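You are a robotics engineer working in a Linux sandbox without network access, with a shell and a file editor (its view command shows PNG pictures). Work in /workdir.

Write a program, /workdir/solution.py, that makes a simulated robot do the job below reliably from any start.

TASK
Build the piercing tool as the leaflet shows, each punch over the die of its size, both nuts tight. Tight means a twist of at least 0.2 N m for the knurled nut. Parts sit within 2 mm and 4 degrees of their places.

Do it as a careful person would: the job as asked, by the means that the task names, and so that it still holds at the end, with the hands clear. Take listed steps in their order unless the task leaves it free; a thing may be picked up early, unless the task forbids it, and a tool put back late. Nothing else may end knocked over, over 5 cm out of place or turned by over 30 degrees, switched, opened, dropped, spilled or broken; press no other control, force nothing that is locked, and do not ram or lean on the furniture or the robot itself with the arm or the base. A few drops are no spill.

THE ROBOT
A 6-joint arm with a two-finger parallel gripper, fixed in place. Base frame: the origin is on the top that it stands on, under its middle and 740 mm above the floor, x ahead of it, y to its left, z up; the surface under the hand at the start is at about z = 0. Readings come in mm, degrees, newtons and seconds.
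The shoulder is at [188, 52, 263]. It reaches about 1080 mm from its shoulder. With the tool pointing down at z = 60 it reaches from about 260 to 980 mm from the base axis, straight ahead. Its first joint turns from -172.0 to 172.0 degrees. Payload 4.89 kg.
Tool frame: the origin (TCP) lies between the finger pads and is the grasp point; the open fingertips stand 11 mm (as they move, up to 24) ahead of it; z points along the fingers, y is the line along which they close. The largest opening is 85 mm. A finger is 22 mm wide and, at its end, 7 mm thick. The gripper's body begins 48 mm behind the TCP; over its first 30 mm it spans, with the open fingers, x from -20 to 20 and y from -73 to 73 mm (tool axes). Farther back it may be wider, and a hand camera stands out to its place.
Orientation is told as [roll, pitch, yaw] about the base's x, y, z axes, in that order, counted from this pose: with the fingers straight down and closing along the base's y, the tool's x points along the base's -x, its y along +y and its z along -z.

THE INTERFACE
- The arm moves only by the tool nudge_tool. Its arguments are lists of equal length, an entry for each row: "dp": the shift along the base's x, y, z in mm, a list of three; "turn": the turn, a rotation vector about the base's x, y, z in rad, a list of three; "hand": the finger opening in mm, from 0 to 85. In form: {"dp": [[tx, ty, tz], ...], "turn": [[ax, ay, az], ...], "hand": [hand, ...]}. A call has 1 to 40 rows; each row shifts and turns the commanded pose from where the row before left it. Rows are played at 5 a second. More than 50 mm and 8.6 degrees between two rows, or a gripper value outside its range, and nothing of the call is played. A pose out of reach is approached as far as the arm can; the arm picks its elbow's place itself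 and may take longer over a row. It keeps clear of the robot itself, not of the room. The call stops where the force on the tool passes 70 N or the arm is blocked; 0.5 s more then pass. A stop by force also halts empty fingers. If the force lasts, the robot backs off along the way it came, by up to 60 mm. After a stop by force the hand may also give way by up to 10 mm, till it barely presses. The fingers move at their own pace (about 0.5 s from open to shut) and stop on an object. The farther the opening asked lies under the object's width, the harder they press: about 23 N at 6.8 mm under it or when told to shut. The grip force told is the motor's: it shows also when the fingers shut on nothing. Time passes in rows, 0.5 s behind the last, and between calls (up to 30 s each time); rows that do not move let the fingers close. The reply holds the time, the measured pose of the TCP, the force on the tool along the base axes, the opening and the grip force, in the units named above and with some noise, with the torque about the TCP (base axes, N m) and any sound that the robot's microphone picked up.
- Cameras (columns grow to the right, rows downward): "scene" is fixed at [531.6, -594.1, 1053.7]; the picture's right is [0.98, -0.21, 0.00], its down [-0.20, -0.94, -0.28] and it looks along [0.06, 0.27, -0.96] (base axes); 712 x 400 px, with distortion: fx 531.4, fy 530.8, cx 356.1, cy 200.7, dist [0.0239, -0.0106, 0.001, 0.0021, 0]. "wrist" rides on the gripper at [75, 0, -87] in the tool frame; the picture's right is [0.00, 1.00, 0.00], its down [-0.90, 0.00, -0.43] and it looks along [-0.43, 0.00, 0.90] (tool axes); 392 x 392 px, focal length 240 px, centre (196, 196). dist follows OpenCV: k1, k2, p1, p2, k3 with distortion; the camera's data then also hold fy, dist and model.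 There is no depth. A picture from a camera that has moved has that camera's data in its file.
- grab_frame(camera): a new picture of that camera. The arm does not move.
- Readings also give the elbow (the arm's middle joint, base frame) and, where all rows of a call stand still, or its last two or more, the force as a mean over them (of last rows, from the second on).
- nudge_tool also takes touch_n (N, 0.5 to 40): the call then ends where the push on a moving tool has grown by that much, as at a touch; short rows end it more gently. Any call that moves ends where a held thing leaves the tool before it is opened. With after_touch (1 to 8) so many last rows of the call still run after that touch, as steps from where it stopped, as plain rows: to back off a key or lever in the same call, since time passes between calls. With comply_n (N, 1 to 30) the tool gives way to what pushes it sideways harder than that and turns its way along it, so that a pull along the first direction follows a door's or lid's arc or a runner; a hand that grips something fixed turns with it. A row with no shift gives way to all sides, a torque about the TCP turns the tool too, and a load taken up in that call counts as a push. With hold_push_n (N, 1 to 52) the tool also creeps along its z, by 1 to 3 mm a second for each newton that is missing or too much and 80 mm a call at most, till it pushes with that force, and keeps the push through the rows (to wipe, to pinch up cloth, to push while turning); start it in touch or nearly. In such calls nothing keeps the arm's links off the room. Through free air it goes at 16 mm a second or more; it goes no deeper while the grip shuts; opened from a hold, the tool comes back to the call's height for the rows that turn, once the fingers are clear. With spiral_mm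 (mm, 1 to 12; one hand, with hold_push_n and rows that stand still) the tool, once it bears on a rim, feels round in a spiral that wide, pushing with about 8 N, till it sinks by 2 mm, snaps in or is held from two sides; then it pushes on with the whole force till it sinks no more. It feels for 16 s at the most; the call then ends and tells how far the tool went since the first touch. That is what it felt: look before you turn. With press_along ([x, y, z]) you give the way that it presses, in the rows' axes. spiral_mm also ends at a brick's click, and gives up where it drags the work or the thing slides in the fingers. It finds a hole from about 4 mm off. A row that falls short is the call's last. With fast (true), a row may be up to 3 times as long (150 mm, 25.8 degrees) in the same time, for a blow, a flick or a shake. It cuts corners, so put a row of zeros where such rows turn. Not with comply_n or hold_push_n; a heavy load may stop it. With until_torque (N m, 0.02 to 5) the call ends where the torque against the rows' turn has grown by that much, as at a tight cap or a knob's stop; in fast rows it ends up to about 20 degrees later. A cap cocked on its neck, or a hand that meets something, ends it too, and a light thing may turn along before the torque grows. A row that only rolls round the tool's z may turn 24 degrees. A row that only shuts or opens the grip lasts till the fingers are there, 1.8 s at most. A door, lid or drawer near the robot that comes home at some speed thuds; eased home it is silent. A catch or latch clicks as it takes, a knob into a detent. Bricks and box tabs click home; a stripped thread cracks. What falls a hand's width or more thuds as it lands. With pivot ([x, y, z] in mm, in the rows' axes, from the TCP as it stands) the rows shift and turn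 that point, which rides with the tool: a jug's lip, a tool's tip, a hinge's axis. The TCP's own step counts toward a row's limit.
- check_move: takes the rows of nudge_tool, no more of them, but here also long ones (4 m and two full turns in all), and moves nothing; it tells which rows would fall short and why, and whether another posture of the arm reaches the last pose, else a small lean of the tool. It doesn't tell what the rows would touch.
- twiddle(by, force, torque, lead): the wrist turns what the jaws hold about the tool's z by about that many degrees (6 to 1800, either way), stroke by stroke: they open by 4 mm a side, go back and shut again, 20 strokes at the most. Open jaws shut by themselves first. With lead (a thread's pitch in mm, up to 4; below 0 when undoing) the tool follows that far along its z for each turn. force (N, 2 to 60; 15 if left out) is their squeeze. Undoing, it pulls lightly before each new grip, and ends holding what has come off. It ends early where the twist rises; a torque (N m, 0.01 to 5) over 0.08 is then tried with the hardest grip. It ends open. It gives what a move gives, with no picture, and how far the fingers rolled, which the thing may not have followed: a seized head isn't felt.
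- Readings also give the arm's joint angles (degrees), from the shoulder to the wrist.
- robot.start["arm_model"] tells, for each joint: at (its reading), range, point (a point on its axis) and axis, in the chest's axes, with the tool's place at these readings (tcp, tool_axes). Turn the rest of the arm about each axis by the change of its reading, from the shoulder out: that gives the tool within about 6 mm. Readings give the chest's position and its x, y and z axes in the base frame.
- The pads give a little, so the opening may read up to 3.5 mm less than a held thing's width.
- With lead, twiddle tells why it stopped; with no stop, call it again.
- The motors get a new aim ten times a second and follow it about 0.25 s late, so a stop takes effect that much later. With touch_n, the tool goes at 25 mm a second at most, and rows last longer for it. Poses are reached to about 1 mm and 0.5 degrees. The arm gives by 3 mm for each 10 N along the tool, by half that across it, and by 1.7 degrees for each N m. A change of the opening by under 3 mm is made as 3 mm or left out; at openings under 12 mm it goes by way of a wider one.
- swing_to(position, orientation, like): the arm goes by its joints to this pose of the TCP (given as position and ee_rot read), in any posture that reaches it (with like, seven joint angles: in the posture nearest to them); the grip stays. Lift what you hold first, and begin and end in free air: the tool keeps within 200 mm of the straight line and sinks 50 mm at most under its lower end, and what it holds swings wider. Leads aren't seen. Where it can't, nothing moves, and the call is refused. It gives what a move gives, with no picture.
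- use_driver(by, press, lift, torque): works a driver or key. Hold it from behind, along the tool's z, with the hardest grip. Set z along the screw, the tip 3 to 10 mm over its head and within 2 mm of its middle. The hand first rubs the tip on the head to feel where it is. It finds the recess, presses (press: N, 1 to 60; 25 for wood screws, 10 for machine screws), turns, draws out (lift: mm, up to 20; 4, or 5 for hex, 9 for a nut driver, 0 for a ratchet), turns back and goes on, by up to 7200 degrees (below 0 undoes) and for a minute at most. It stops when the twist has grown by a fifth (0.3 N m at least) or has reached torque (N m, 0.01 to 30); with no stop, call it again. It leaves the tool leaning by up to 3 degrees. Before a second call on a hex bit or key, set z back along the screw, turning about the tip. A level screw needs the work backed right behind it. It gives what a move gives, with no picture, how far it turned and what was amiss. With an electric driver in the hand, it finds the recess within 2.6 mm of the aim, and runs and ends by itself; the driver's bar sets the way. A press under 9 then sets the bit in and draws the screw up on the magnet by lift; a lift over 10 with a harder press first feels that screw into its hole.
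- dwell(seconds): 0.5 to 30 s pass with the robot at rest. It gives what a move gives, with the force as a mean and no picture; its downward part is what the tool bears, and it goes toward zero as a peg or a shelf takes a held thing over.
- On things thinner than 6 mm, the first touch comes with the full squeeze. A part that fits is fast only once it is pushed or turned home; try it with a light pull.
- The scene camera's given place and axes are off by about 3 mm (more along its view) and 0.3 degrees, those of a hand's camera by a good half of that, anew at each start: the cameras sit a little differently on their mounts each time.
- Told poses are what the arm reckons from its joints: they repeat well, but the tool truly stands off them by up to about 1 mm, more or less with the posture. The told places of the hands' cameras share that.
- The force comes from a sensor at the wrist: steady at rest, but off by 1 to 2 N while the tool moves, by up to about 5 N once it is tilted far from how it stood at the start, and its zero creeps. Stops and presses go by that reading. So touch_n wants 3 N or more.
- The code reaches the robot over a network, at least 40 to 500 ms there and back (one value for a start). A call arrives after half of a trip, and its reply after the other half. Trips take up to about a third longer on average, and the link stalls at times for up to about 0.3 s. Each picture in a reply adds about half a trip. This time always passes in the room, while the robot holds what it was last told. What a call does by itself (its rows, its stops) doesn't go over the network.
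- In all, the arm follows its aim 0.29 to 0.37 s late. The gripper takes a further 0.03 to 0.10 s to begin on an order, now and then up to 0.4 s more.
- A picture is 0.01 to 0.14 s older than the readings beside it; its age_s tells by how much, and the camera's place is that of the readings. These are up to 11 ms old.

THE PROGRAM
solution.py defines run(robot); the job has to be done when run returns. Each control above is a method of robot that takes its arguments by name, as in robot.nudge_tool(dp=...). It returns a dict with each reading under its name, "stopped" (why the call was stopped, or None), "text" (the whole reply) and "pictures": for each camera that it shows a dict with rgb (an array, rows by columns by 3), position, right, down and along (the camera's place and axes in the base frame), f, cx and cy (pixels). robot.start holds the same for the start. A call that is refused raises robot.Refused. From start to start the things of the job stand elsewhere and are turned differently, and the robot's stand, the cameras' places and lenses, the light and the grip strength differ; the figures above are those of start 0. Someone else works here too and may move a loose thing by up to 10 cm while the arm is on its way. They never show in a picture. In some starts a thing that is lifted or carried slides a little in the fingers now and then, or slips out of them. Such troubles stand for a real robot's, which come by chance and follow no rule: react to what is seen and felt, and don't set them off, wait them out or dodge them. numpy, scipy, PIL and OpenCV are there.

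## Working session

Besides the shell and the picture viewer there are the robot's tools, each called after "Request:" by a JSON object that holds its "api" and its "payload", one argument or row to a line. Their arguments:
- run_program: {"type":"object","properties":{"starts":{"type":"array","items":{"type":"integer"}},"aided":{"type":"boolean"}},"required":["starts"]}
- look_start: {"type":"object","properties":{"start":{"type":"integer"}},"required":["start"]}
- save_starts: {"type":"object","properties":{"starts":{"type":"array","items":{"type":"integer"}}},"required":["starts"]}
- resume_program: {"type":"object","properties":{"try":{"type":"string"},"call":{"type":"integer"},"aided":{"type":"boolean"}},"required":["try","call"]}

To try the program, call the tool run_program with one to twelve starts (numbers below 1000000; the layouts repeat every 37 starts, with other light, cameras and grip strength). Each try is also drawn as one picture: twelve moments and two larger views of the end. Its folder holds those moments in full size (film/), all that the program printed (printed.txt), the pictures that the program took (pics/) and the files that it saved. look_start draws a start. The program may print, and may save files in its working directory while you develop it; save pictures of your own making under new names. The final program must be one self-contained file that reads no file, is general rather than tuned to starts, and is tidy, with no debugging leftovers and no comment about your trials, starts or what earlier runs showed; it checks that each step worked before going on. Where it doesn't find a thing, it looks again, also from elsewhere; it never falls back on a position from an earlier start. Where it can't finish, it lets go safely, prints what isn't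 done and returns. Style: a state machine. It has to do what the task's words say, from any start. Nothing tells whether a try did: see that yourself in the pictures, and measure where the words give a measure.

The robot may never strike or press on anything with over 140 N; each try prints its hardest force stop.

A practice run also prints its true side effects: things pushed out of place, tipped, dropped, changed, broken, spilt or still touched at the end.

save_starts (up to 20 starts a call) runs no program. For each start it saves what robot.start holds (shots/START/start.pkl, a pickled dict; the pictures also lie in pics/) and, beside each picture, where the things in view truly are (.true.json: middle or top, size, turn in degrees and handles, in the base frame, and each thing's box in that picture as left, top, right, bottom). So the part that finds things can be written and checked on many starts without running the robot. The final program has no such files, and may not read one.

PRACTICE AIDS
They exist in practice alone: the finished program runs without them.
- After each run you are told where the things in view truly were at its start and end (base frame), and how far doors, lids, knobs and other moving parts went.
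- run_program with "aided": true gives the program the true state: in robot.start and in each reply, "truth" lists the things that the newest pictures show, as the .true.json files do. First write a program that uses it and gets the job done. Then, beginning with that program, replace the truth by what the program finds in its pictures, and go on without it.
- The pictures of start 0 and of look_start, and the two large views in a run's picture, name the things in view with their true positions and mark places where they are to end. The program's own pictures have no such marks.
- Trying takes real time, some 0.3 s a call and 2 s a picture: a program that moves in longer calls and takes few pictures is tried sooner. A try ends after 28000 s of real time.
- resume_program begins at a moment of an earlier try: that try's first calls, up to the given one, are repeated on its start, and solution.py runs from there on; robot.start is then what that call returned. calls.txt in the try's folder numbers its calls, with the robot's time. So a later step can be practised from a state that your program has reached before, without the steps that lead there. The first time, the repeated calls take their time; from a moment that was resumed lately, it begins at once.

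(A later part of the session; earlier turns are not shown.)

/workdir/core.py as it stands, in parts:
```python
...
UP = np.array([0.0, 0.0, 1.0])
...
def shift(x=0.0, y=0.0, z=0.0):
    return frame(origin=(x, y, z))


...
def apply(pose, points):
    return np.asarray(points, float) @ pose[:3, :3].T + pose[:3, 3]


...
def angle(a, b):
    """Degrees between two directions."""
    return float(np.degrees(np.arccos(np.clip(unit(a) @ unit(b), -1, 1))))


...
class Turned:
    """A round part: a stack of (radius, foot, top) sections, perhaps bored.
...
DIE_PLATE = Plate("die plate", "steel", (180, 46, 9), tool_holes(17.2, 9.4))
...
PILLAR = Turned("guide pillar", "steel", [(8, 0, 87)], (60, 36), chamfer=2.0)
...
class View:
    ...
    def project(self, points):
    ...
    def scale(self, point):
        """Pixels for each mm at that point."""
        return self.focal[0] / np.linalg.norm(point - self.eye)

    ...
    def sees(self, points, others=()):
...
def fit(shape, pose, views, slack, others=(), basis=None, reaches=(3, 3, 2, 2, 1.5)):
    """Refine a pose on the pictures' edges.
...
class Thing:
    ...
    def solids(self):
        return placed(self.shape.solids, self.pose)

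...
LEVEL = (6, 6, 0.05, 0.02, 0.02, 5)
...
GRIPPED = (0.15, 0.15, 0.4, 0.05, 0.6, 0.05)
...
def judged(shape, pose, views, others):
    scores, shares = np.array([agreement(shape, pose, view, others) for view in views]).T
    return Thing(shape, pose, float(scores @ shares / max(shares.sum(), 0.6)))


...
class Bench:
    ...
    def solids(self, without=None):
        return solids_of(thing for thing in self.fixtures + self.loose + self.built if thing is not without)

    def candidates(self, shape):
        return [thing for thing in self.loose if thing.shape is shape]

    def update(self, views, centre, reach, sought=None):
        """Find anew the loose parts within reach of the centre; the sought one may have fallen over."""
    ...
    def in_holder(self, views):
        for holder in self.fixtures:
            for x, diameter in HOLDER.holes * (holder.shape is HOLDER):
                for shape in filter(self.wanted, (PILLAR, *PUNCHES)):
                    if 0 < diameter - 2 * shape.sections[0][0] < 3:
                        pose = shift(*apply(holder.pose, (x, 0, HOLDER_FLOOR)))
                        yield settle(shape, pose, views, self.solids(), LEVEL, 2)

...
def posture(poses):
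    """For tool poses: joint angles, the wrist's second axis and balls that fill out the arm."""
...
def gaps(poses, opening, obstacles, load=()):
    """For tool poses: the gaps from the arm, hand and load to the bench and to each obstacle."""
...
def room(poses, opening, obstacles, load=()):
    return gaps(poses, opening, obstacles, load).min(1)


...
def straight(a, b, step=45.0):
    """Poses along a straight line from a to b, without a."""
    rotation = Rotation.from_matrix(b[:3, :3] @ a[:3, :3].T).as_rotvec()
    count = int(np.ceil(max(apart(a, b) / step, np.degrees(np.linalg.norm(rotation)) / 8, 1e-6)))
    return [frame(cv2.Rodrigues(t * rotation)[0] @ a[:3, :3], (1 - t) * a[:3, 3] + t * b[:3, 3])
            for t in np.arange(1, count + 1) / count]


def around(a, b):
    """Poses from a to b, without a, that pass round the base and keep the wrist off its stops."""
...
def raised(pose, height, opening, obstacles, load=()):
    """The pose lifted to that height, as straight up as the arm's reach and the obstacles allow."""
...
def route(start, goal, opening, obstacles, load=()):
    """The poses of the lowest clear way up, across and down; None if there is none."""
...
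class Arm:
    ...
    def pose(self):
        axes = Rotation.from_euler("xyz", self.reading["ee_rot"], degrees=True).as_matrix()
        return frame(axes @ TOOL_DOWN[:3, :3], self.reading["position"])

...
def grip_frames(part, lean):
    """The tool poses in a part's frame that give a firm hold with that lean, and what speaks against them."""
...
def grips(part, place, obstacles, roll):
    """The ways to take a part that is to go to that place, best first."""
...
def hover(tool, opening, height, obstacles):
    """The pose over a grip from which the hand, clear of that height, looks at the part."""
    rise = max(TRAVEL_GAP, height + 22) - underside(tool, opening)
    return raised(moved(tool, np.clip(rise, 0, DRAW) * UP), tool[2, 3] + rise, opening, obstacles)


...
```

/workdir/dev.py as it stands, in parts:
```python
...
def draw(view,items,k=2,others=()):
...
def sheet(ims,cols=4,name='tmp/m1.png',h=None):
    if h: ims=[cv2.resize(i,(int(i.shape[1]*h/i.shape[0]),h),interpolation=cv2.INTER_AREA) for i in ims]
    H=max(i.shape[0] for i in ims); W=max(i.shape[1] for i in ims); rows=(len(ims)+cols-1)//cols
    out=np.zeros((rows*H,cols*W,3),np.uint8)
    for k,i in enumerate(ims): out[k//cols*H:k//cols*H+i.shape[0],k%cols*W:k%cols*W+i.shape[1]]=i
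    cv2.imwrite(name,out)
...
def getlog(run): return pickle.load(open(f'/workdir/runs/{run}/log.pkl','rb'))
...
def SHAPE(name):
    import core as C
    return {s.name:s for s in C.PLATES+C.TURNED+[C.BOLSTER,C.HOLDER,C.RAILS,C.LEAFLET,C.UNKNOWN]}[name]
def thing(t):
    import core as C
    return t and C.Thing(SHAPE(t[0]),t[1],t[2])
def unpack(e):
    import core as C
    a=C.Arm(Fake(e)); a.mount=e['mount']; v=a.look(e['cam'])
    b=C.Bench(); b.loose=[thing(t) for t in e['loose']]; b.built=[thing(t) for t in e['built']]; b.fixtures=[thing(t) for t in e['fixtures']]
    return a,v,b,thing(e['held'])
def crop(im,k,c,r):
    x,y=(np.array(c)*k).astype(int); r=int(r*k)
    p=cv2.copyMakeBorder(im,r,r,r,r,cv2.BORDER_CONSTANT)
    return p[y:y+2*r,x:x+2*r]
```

```bash
cd /workdir && cat > t_nut2.py <<'EOF'
from dev import *
from core import *
import itertools
np.set_printoptions(precision=2,suppress=True,linewidth=200)
cases=[]; ims=[]
for run in ('015_start4','015_start6','015_start9','015_start20'):
    for e in getlog(run):
        if e['tag']=='aim' and e['held'] and e['held'][0]=='knurled nut':
            a,v,b,h=unpack(e); P=a.pose@h.pose
            if angle(P[:3,2],UP)<3 and e['n']!=371: cases.append((v,P,a.pose,GRIPPED))
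        if e['tag']=='sight' and e['part'] and e['part'][0]=='knurled nut' and e['part'][1][2,2]>0.99:
            a,v,b,h=unpack(e); P=e['part'][1]
            if any(t['name']=='knurled nut' and t['tilt']==0 and np.hypot(*(P[:2,3]-t['centre'][:2]))<3 for t in e['truth']): cases.append((v,P,P,LEVEL))
        if e['tag'] in ('search','sight'):
            for t in e['truth']:
                if t['name']=='knurled nut' and t['tilt']>20:
                    a,v,b,h=unpack(e); c=np.array(t['centre'])
                    if v.sees(c[None])[0] and v.scale(c)>1.0 and sum(r==run for r,_ in ims)<3: ims.append((run,crop(draw(v,[],6),6,v.project(c),30)))
sheet([i for _,i in ims],5)
print(len(cases))
res=[]
for neck,ch,bore,R in itertools.product((7,8,9),(0,0.5,1.0),(3.2,3.9),(12.3,12.5)):
    sh=Turned('n','yellow',[(7,0,neck),(R,neck,18)],(7,2),bore=bore,chamfer=ch)
    sc=np.array([judged(sh,fit(sh,P,[v],sl,basis=B),[v],()).score for v,P,B,sl in cases])
    g=np.array([c[3] is GRIPPED for c in cases])
    res.append((sc.mean(),sc[g].mean(),sc[~g].mean(),neck,ch,bore,R))
for r in sorted(res)[::-1][:10]: print(np.array(r))
EOF
python3 t_nut2.py
```

```text
19
[ 0.73  0.71  0.75  8.    0.    3.9  12.3 ]
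[ 0.72  0.67  0.77  8.    0.    3.2  12.3 ]
[ 0.7   0.69  0.72  7.    0.5   3.9  12.3 ]
[ 0.7   0.67  0.74  8.    0.5   3.9  12.5 ]
[ 0.7   0.67  0.73  7.    0.5   3.9  12.5 ]
[ 0.69  0.62  0.77  9.    0.    3.2  12.3 ]
[ 0.69  0.63  0.75  9.    0.    3.9  12.3 ]
[ 0.69  0.65  0.72  7.    0.    3.9  12.3 ]
[ 0.68  0.65  0.72  9.    0.    3.9  12.5 ]
[ 0.68  0.63  0.74  9.    0.    3.2  12.5 ]
```

View /workdir/tmp/m1.png

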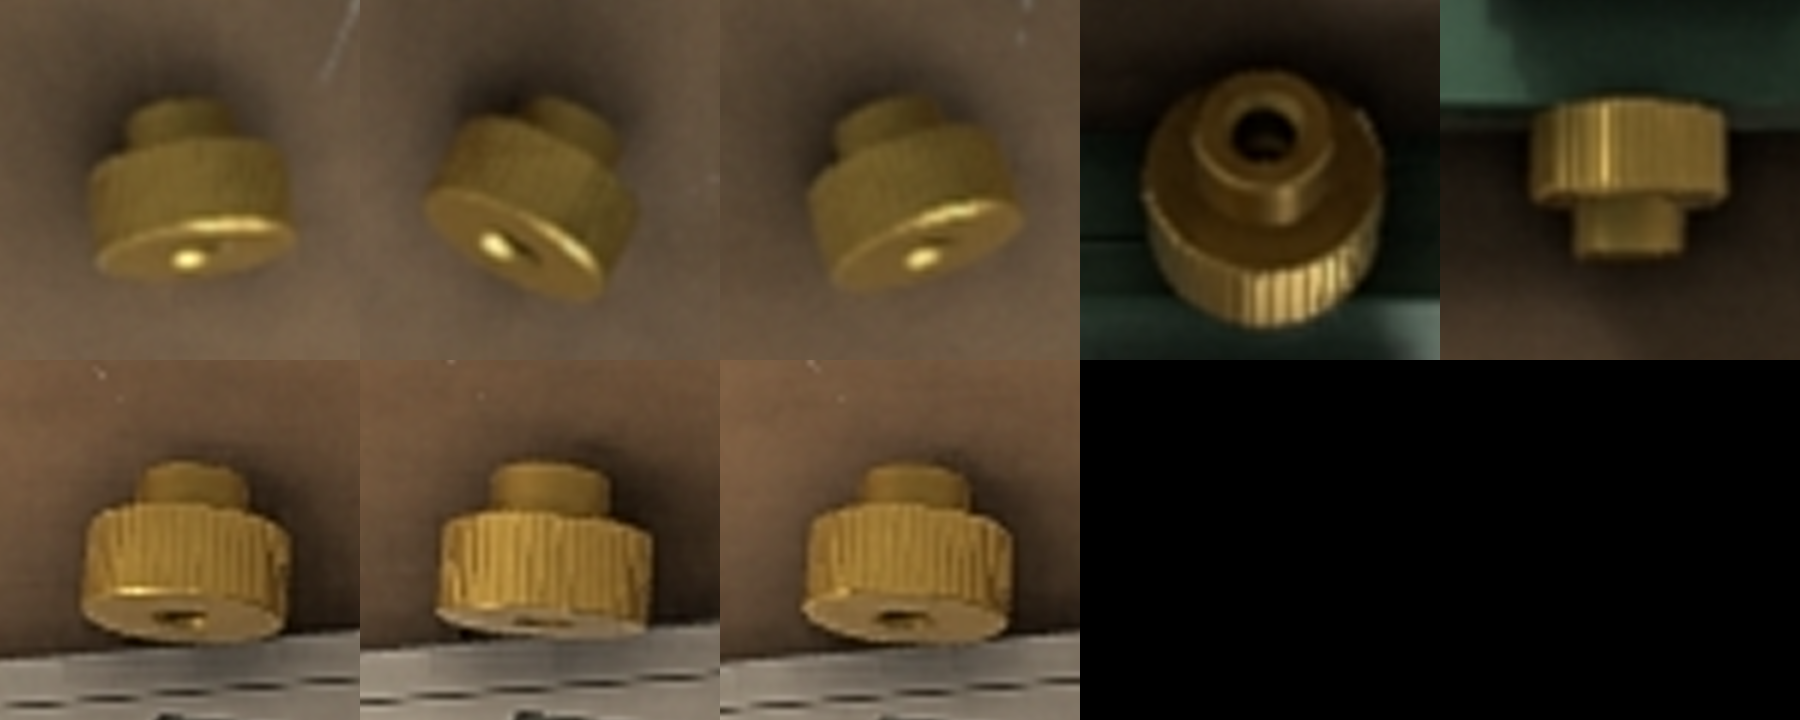

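```bash
cd /workdir && sed -n 85,104p runs/015_start0/trace.txt | cut -c1-190; grep -A3 "^  aim" runs/015_start0/trace.txt | tail -12 | cut -c1-190; echo; grep -A8 "== 6" runs/015_start1/trace.txt | cut -c1-190;  grep -A8 "== 2" runs/015_start2/trace.txt | cut -c1-190
cat > t_dbg.py <<'EOF'
from dev import *
from core import *
np.set_printoptions(precision=1,suppress=True,linewidth=200)
ims=[]
L=getlog('015_start0')
for e in L:
    if e['n']>270 and e['tag'] in('aim','sight'):
        a,v,b,h=unpack(e)
        if h: P=a.pose@h.pose; sh=h.shape
        else: P=e['part'][1]; sh=SHAPE(e['part'][0])
        ims.append(crop(draw(v,[(sh,P)],3),3,v.project(apply(P,(0,0,30))),70))
ims=ims[:4]
for run in ('015_start2','015_start3'):
    E=[e for e in getlog(run) if e['tag']=='sight'][1:3]
    for e in E:
        a,v,b,h=unpack(e); p=thing(e['part'])
        ims.append(cv2.resize(draw(v,[(p.shape,p.pose)],2),(420,420)))
        b.update([v],p.middle,60,p.shape)
        print(run,e['n'],p.pose[:3,3],angle(a.pose[:3,2],-UP),a.pose[:3,3],[(t.pose[:3,3],round(t.score,2)) for t in b.candidates(p.shape)])
sheet(ims,4)
e=[e for e in getlog('015_start1') if e['tag']=='search'][1]
a,v,b,h=unpack(e); b.update([v],np.array([268,-203,10.]),140,DIE_PLATE)
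for t in b.loose+b.fixtures:
    if not isinstance(t.shape,Turned): print(t.shape.name,t.pose[:3,3],angle(t.pose[:3,2],UP),np.degrees(np.arctan2(t.pose[1,0],t.pose[0,0])),t.score)
p=b.candidates(DIE_PLATE)[0]
for lean in (0,10,-10,20,-20):
  for tool,c in grip_frames(p,lean)[:2]:
    g=gaps(p.pose@tool,54,b.solids())[0]; print(lean,g.min(),g.argmin(),len(g),posture(p.pose@tool)[0])
EOF
python3 t_dbg.py
```

```text
  sight #278-279 [ 672.1 -445.1    4.5] 0.46 err [0.4 1.1 0.4] tilt 86.0/86 lean 48 cost 36.1
      #286 nudge [4] pos [649.1, -464.3, 59.6] F [-2.5, -1.8, -0.9] o 14.8 g 22.7  | stopped in row 23: touch 
  stage #282-289 
  sight #291-292 [ 649.4 -478.8   -0.3] 0.65 err [ 0.4  0.2 -0.8] tilt 0.0/0 lean 0 cost 2.8
  aim #295-295 
      #299 nudge [4] pos [650.2, -482.2, 69.4] F [0.2, -0.1, 0.5] o 14.8 g 23.2  | stopped in row 24: touch 
  stage #295-302 
  sight #304-305 [ 649.9 -482.1   -0.3] 0.66 err [-0.1 -0.1 -0.8] tilt 0.0/0 lean 0 cost 2.8
  aim #308-311 held 0.62 d [-0.6 -0.1 -0.5] 0.4 err [-0.1 -0.9  0.2] tilt 0.5/1 | [plate 0.47 [ 549.6 -330.9   70.6]]
  aim #311-311 
      #315 nudge [4] pos [550.6, -200.9, 69.9] F [-0.2, 0.2, 0.4] o 14.8 g 22.5  | stopped in row 23: touch 
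  stage #311-318 
  sight #320-321 [ 550.1 -200.7   -0.2] 0.75 err [ 0.1 -0.7 -0.7] tilt 0.0/0 lean 0 cost 2.8
  aim #324-327 held 0.67 d [ 0.3 -0.1  0. ] 0.3 err [ 0.3 -0.4 -0.5] tilt 0.6/1 | [plate 0.50 [ 549.4 -330.6   70.6]]
      #329 nudge [8] pos [547.7, -330.6, 149.4] F [0.3, 0.1, 0.4] o 14.8 g 22.6  | stopped in row 7: touch 
      #331 nudge [14] pos [547.3, -330.0, 147.9] F [-0.1, 0.3, -0.6] o 14.8 g 22.8  | stopped in row 7: touch 
      #333 nudge [8] pos [549.6, -330.1, 145.7] F [0.5, 0.0, 0.5] o 14.8 g 22.3  | stopped in row 7: touch 
      #335 nudge [8] pos [546.1, -330.6, 145.8] F [0.4, 0.4, 0.8] o 14.8 g 22.5  | stopped in row 6: touch 
      #337 nudge [8] pos [547.8, -328.9, 145.7] F [0.2, -0.1, 0.6] o 14.8 g 22.9  | stopped in row 6: touch 
      #339 nudge [8] pos [548.7, -331.6, 145.5] F [0.7, -0.1, 0.5] o 14.8 g 23.3  | stopped in row 6: touch 
      #331 nudge [14] pos [547.3, -330.0, 147.9] F [-0.1, 0.3, -0.6] o 14.8 g 22.8  | stopped in row 7: touch 
      #333 nudge [8] pos [549.6, -330.1, 145.7] F [0.5, 0.0, 0.5] o 14.8 g 22.3  | stopped in row 7: touch 
--
  aim #353-356 held 0.09 d [0.1 0.1 0. ] 0.1 err [ 4.5 -1.  -4.8] tilt 0.3/14 | [plate 0.47 [ 549.5 -331.1   70.6]]
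      #358 nudge [8] pos [548.4, -331.3, 144.1] F [1.5, -0.2, 0.5] o 14.8 g 23.3  | stopped in row 8: touch 
      #360 nudge [14] pos [547.7, -331.3, 143.1] F [1.2, -0.4, -0.8] o 14.5 g 22.3  | stopped in row 8: touch 
      #362 nudge [8] pos [549.5, -330.9, 139.6] F [-0.1, 0.0, -0.3] o 14.8 g 22.8  | stopped in row 7: touch 
--
  aim #382-385 held 0.09 d [0.4 0.1 0.2] 0.3 err [  5.2  -0.9 -10.8] tilt 0.5/18 | [plate 0.44 [ 548.7 -331.1   70.6]]
      #387 nudge [8] pos [547.6, -331.0, 138.5] F [2.1, -0.1, 0.9] o 14.5 g 22.6  | stopped in row 9: touch 
      #389 nudge [14] pos [547.1, -330.9, 137.1] F [1.3, 0.3, -0.4] o 14.5 g 21.9  | stopped in row 7: touch 
      #391 nudge [8] pos [548.3, -331.5, 135.8] F [1.9, -0.1, 0.3] o 14.5 g 22.1  | stopped in row 7: touch 

== 6 die plate #136 t=232.1
  !! approach #136-136 t=232.1: the die plate is out of reach 
  recover #136-138 
  search #138-141 [(array([ 268.7, -202.2,   14.1]), 0.68, 'err [ 0.7  0.8 -0.9] tilt 2.1/0')]
  !! approach #141-141 t=251.9: the die plate is out of reach 
  recover #141-143 
  search #143-146 [(array([ 268.6, -202.4,   14. ]), 0.67, 'err [ 0.6  0.6 -1. ] tilt 2.0/0')]
  !! approach #146-146 t=270.8: the die plate is out of reach 
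  recover #146-148 
== 2 guide pillar #86 t=131.0
  search #86-95 [(array([ 555.7, -908.7,    8. ]), 0.38, 'err [ 225.7 -286.7  -40. ] tilt 90.0/0')]
  !! sight #97-98 t=152.4: the guide pillar is not as it was 
  recover #98-100 
  search #100-103 [(array([ 556.3, -794.2,    8. ]), 0.46, 'err [ 226.3 -172.2  -40. ] tilt 90.0/0')]
  !! sight #105-106 t=167.9: the guide pillar is not as it was 
  recover #106-108 
  search #108-111 [(array([ 557. , -710.7,    8. ]), 0.38, 'err [227.  -88.7 -40. ] tilt 90.0/0')]
  !! sight #113-114 t=182.3: the guide pillar is not as it was 
015_start2 98 [ 555.9 -865.2    8. ] 44.90008757152353 [ 556.  -867.4   90.4] []
015_start2 106 [ 556.3 -837.7    8. ] 44.899999999999984 [ 556.6 -753.    90.6] []
015_start3 97 [ 469.5 -745.7   -0. ] 0.10000000000019954 [ 469.1 -745.2  133.4] []
015_start3 105 [ 555.3 -754.1    8. ] 45.10426094552025 [ 555.8 -756.4   90.7] [(array([ 559.2, -746.8,    8. ]), 0.34)]
punch plate [ 544.1 -126.    -2.8] 1.8139681098985716 -177.1607817680547 0.8108952325752036
backing plate [ 271.4 -271.8   11.2] 5.099976131150879 0.2805436061898338 0.8592716446883973
stripper plate [ 266.3 -345.    10.7] 1.2441682312823366 0.8299996031416598 0.7291067077991951
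die plate [ 268.7 -202.5    9.5] 2.0990079427887256 -3.049240642082074 0.6708044098796565
leaflet [461.5   3.6   0. ] 0.01075251059878883 9.127536252708309 0.7549080899506432
holder [ 840.4 -139.     0. ] 0.0006434701152801801 0.12745853089080578 0.5896929186773895
rails [ 270.9 -234.8   -0. ] 0.002317296130354964 90.03653780776907 0.42928022526917603
0 3.9999999999999822 23 35 [[-73.   19.2 159.7 180.5  88.7 -69.9]]
0 3.9999999999999822 23 35 [[-73.   19.2 159.7 180.5  88.7 110.1]]
10 3.999999999999968 23 35 [[-64.4  17.8 154.  168.7  97.7 -61. ]]
10 -inf 0 35 [[-83.6  22.8 165.  190.8  78.5  99.7]]
-10 -inf 0 35 [[-83.6  22.8 165.  190.8  78.5 -80.3]]
-10 3.999999999999968 23 35 [[-64.4  17.8 154.  168.7  97.7 119. ]]
20 3.9999999999999787 23 35 [[-57.6  18.9 148.1 157.  105.3 -53. ]]
20 -inf 0 35 [[-96.   31.2 169.8 200.9  68.2  86.9]]
-20 -inf 0 35 [[-96.   31.2 169.8 200.9  68.2 -93.1]]
-20 3.9999999999999787 23 35 [[-57.6  18.9 148.1 157.  105.3 127. ]]
```

View /workdir/tmp/m1.png

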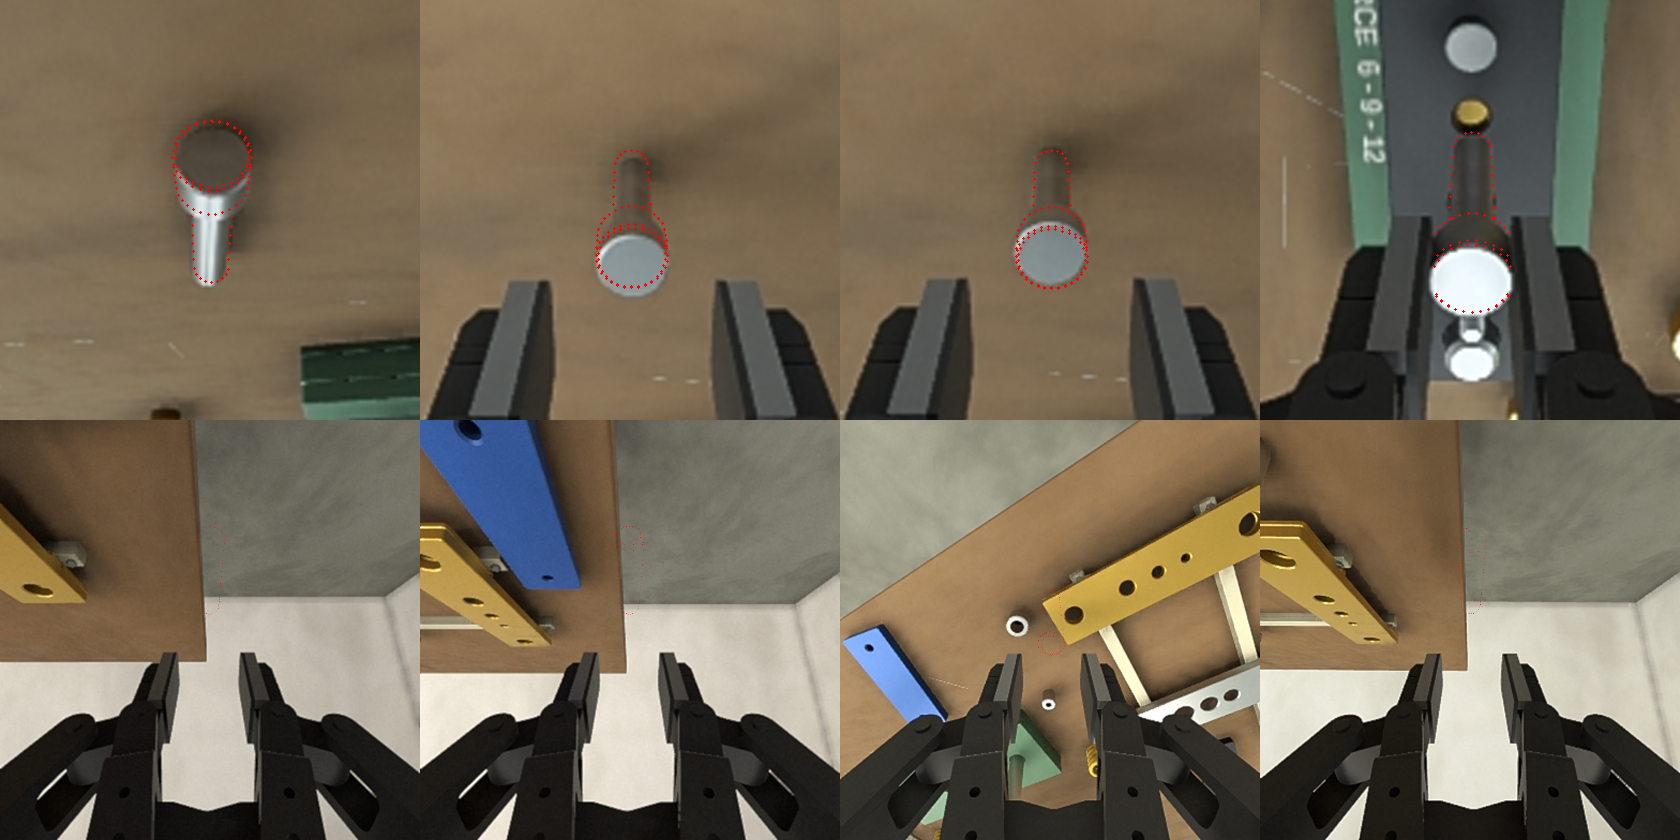

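```bash
cd /workdir && cat > t_pecks.py <<'EOF'
import sys,re,glob,collections
S=collections.defaultdict(list)
for pat in sys.argv[1:]:
  for f in sorted(glob.glob(f'runs/{pat}*/trace.txt')):
    name=None;n=0
    for l in open(f):
        if l.startswith('=='): name=' '.join(l.split()[2:-2])
        if l.startswith('  aim'): n=0
        if re.match(r'\s+#\d+ nudge \[\d',l): n+=1
        if l.startswith('  insert'): S[name].append(str(n))
        if l.startswith('  !! insert'): S[name].append('X')
for k,v in S.items(): print(f'{k:16s}',' '.join(v))
EOF
python3 t_pecks.py 015; head -12 runs/015_start2/trace.txt | cut -c1-200; head -6 runs/015_start3/trace.txt | cut -c1-200
cat > t_dbg.py <<'EOF'
from dev import *
from core import *
np.set_printoptions(precision=1,suppress=True,linewidth=200)
e=[e for e in getlog('015_start1') if e['tag']=='search'][1]
a,v,b,h=unpack(e); b.update([v],np.array([268,-203,10.]),140,DIE_PLATE)
p=b.candidates(DIE_PLATE)[0]
G=grips(p,b.built[0].pose@shift(z=22),b.solids(p),0)
print([(round(g.cost),round(angle(g.tool[:3,2],-UP))) for g in G])
for g in G[:4]:
    hv=hover(g.tool,g.opening,p.ceiling,b.solids())
    print(hv[:3,3],posture(hv)[0],room(hv,g.opening,b.solids()),route(a.pose,hv,g.opening,b.solids()) is not None)
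ims=[]
for run in ('015_start2','015_start3'):
    e=[e for e in getlog(run) if e['tag']=='sight'][0]
    a,v,b,h=unpack(e); p=thing(e['part'])
    print([(t.shape.name,t.pose[:3,3],round(t.score,2)) for t in b.candidates(PILLAR)+b.fixtures])
    ims.append(draw(v,[(t.shape,t.pose) for t in b.loose+b.fixtures],2))
    print([(t.shape.name,t.pose[:3,3],round(t.score,2)) for t in b.in_holder([v])])
sheet(ims,2)
EOF
python3 t_dbg.py
```

```text
guide pillar     1 1 1 1 1 1 1 1 1 1 1 1 1 1
small die bush   1 1 3 1 1 1
medium die bush  1 1 1 1 1 1
large die bush   1 1 2 1 1 1
die plate        1 1 1 1 1
stripper plate   1 1 1 1 1
die spring       1 1 1 1 1 1 1 2 1 1
punch plate      1 1 1 1 1
small punch      1 1 1 1 1
medium punch     X X X 1 1 1 1
large punch      1 1 1 1
backing plate    1 1 1 1
knurled nut      1 1 1 1 X 1 1 1
  find_bolster #0-5 
  find_leaflet #5-9 [(array([  98.7, -502.7]), 0.87)]
  calibrate #9-24 (array([ 330. , -549.8,    0.1]), array([0.5, 1. , 1.9]))
      check would fall short: row 2, 3, 4, 5 (row 2: the arm would meet the robot's body; short by 16.0 mm and 6.0 degrees; no clear posture reaches the
      check would fall short: row 3, 4, 5, 6, 7 (row 3: the arm would meet the robot's body; short by 13.0 mm and 8.0 degrees; no clear posture reaches 
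  survey #24-71 ([0.87, 0.55, 0.58], 16, '0.83 0.76 0.74 0.61 0.62 0.60 0.54 0.78 0.73 0.71 0.71 0.71 0.70 0.69 0.65 0.62')
== 1 guide pillar #71 t=91.4
  sight #73-74 [ 240.  -349.7    4.1] 0.70 err [ 0.   0.3 -0.4] tilt 0.0/0 lean 0 cost 0.1
  aim #77-80 held 0.73 d [-0.2 -0.2  0.1] 0.1 err [ 0.  -0.1 -0. ] tilt 0.3/0 | [bolster 0.91 [ 330.5 -549.5    0.1]]
      #82 nudge [8] pos [330.2, -622.2, 88.2] F [-0.9, 0.0, 1.1] o 15.9 g 36.3  | stopped in row 17: touch 
  insert #80-82 short -0.3
  check #85-86 [pillar 0.70 [ 330.4 -621.6    4.1]] [bolster 0.93 [ 330.2 -549.7    0.1]] err [ 0.4  0.4 -0.4] tilt 0.0/0
  find_bolster #0-5 
  find_leaflet #5-8 [(array([ 117.9, -439.5]), 0.86)]
  calibrate #8-23 (array([ 329.6, -549.5,   -0. ]), array([-0.8, -0.2,  0. ]))
      check would fall short: row 2, 3, 4, 5 (row 2: the arm would meet the robot's body; short by 19.0 mm and 8.0 degrees; no clear posture reaches the
      check would fall short: row 2, 3, 4, 5, 6, 7 (row 2: the arm would meet the robot's body; short by 5.0 mm and 3.0 degrees; no clear posture reache
  survey #23-70 ([0.86, 0.57, 0.54], 16, '0.87 0.85 0.80 0.70 0.58 0.57 0.57 0.77 0.76 0.76 0.73 0.71 0.71 0.68 0.68 0.68')
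[(5, 8), (5, 2), (5, 8), (5, 2), (5, 2), (5, 8), (6, 2), (6, 8), (6, 8), (6, 2), (6, 2), (6, 8)]
[ 269.8 -202.1   87.2] [[-64.4   2.8 152.3 152.1  97.7 -61. ]] [11.5] False
[ 268.  -202.    86.1] [[-73.   -0.1 157.9 159.4  88.7 -69.9]] [20.2] False
[ 269.7 -202.    87.2] [[-64.4   2.8 152.3 152.1  97.7 -61. ]] [11.5] False
[ 268.  -202.    86.1] [[-73.   -0.1 157.9 159.4  88.7 110.1]] [20.2] False
[('guide pillar', array([ 240.1, -349.7,    4.1]), 0.62), ('guide pillar', array([ 240.2, -304.7,    4.1]), 0.6), ('leaflet', array([  98.7, -502.7,   -0. ]), 0.87), ('holder', array([ 240.1, -259.4,    0.1]), 0.55), ('rails', array([ 335.1, -829.4,   -0. ]), 0.58)]
[('guide pillar', array([ 239.9, -349.4,    4.1]), 0.0), ('guide pillar', array([ 240. , -304.4,    4.1]), 0.0), ('large punch', array([ 240.1, -259.4,    4.1]), 0.0), ('small punch', array([ 240.1, -214.4,    4.1]), 0.0), ('medium punch', array([ 240.2, -169.4,    4.1]), 0.0)]
[('guide pillar', array([ 239.8, -349.6,    4. ]), 0.57), ('guide pillar', array([ 239.5, -304.6,    4.1]), 0.57), ('leaflet', array([ 117.9, -439.5,    0. ]), 0.86), ('holder', array([ 239.5, -259.4,    0.1]), 0.57), ('rails', array([ 334.7, -829.6,   -0. ]), 0.54)]
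[('guide pillar', array([ 239.7, -349.4,    4.1]), 0.0), ('guide pillar', array([ 239.6, -304.4,    4.1]), 0.0), ('large punch', array([ 239.5, -259.4,    4.1]), 0.0), ('small punch', array([ 239.3, -214.4,    4.1]), 0.0), ('medium punch', array([ 239.2, -169.4,    4.1]), 0.0)]
```

View /workdir/tmp/m1.png

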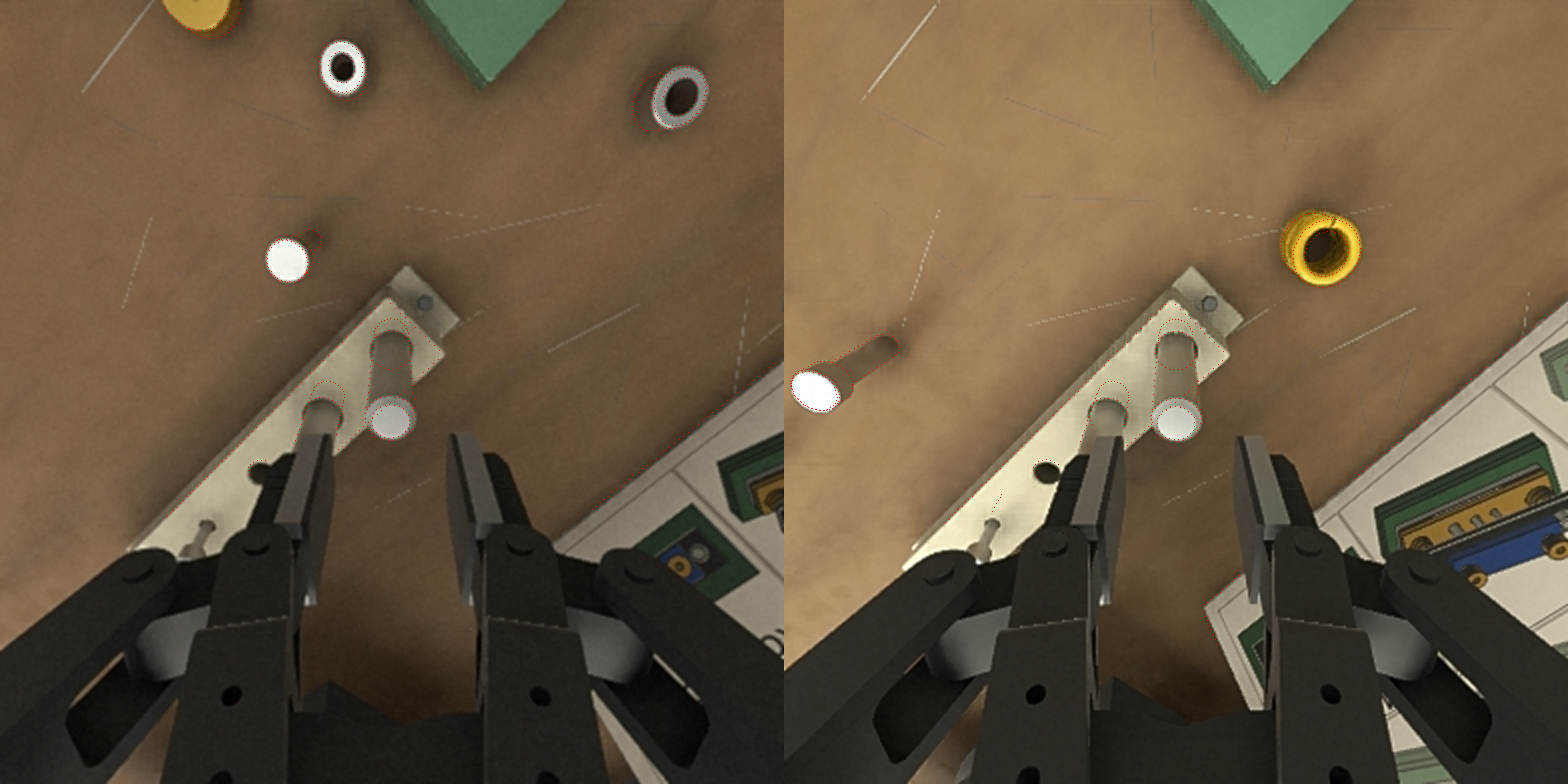

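```bash
cd /workdir && cat > t_dbg.py <<'EOF'
from dev import *
from core import *
np.set_printoptions(precision=1,suppress=True,linewidth=200)
e=[e for e in getlog('015_start1') if e['tag']=='search'][1]
a,v,b,h=unpack(e); b.update([v],np.array([268,-203,10.]),140,DIE_PLATE)
p=b.candidates(DIE_PLATE)[0]
G=grips(p,b.built[0].pose@shift(z=22),b.solids(p),0)
g=G[1]; O=b.solids()
hv=hover(g.tool,g.opening,p.ceiling,O)
for H in (190,220,260,320,400):
    A,B=(raised(q,H,g.opening,O) for q in (a.pose,hv))
    for nm,leg in (('up',straight(a.pose,A,30)),('across',[A]+around(A,B)),('down',straight(B,hv,30))):
        T=gaps(leg,g.opening,O); print(H,nm,T.min(1),T.argmin(1)-len(O), posture(leg)[0][T.min(1).argmin()])
EOF
python3 t_dbg.py
```

```text
190 up [17.9] [-30] [-45.9   2.8 125.9 119.8  97.2 -40.1]
190 across [17.9 11.4  9.9 18.  20.2] [-30 -30 -30 -30 -30] [-60.9 -12.2 140.6 126.4  92.4 -58.5]
190 down [20.2 20.2 20.2 20.2] [-30 -30 -30 -30] [-73.  -20.3 151.6 132.9  88.7 -69.9]
220 up [17.9 17.9] [-30 -30] [-45.9   1.8 125.1 118.   97.2 -40.1]
220 across [17.9 11.4  9.9 18.  20.2] [-30 -30 -30 -30 -30] [-60.9 -15.8 137.7 119.9  92.4 -58.5]
220 down [20.2 20.2 20.2 20.2 20.2] [-30 -30 -30 -30 -30] [-73.  -20.7 151.3 132.2  88.7 -69.9]
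260 up [17.9 17.9 17.9] [-30 -30 -30] [-45.9   1.1 124.6 116.8  97.2 -40.1]
260 across [17.9 11.4  9.9 18.  20.2] [-30 -30 -30 -30 -30] [-60.9 -19.4 133.3 112.   92.4 -58.5]
260 down [20.2 20.2 20.2 20.2 20.2 20.2] [-30 -30 -30 -30 -30 -30] [-73.  -29.5 144.  116.2  88.7 -69.9]
320 up [17.9 17.9 17.9 17.9 17.9] [-30 -30 -30 -30 -30] [-45.9   1.  124.5 116.6  97.2 -40.1]
320 across [17.9 11.4  9.9 18.  19.9] [-30 -30 -30 -30 -30] [-60.9 -22.7 126.  101.3  92.4 -58.5]
320 down [20.2 20.2 20.2 20.2 20.2 20.2 20.2 20.2] [-30 -30 -30 -30 -30 -30 -30 -30] [-73.  -33.5 136.4 104.5  88.7 -69.9]
400 up [17.9 17.9 17.9 17.9 17.9 17.9 17.9 17.9] [-30 -30 -30 -30 -30 -30 -30 -30] [-45.9   1.1 124.5 116.7  97.2 -40.1]
400 across [17.9 11.4  9.9 18.  19.7] [-30 -30 -30 -30 -30] [-60.9 -24.3 115.1  88.8  92.4 -58.5]
400 down [19.6 19.7 19.9 20.2 20.2 20.2 20.2 20.2 20.2 20.2 20.2] [-30 -30 -30 -30 -30 -30 -30 -30 -30 -30 -30] [-73.  -35.2 125.2  91.6  88.7 -69.9]
```

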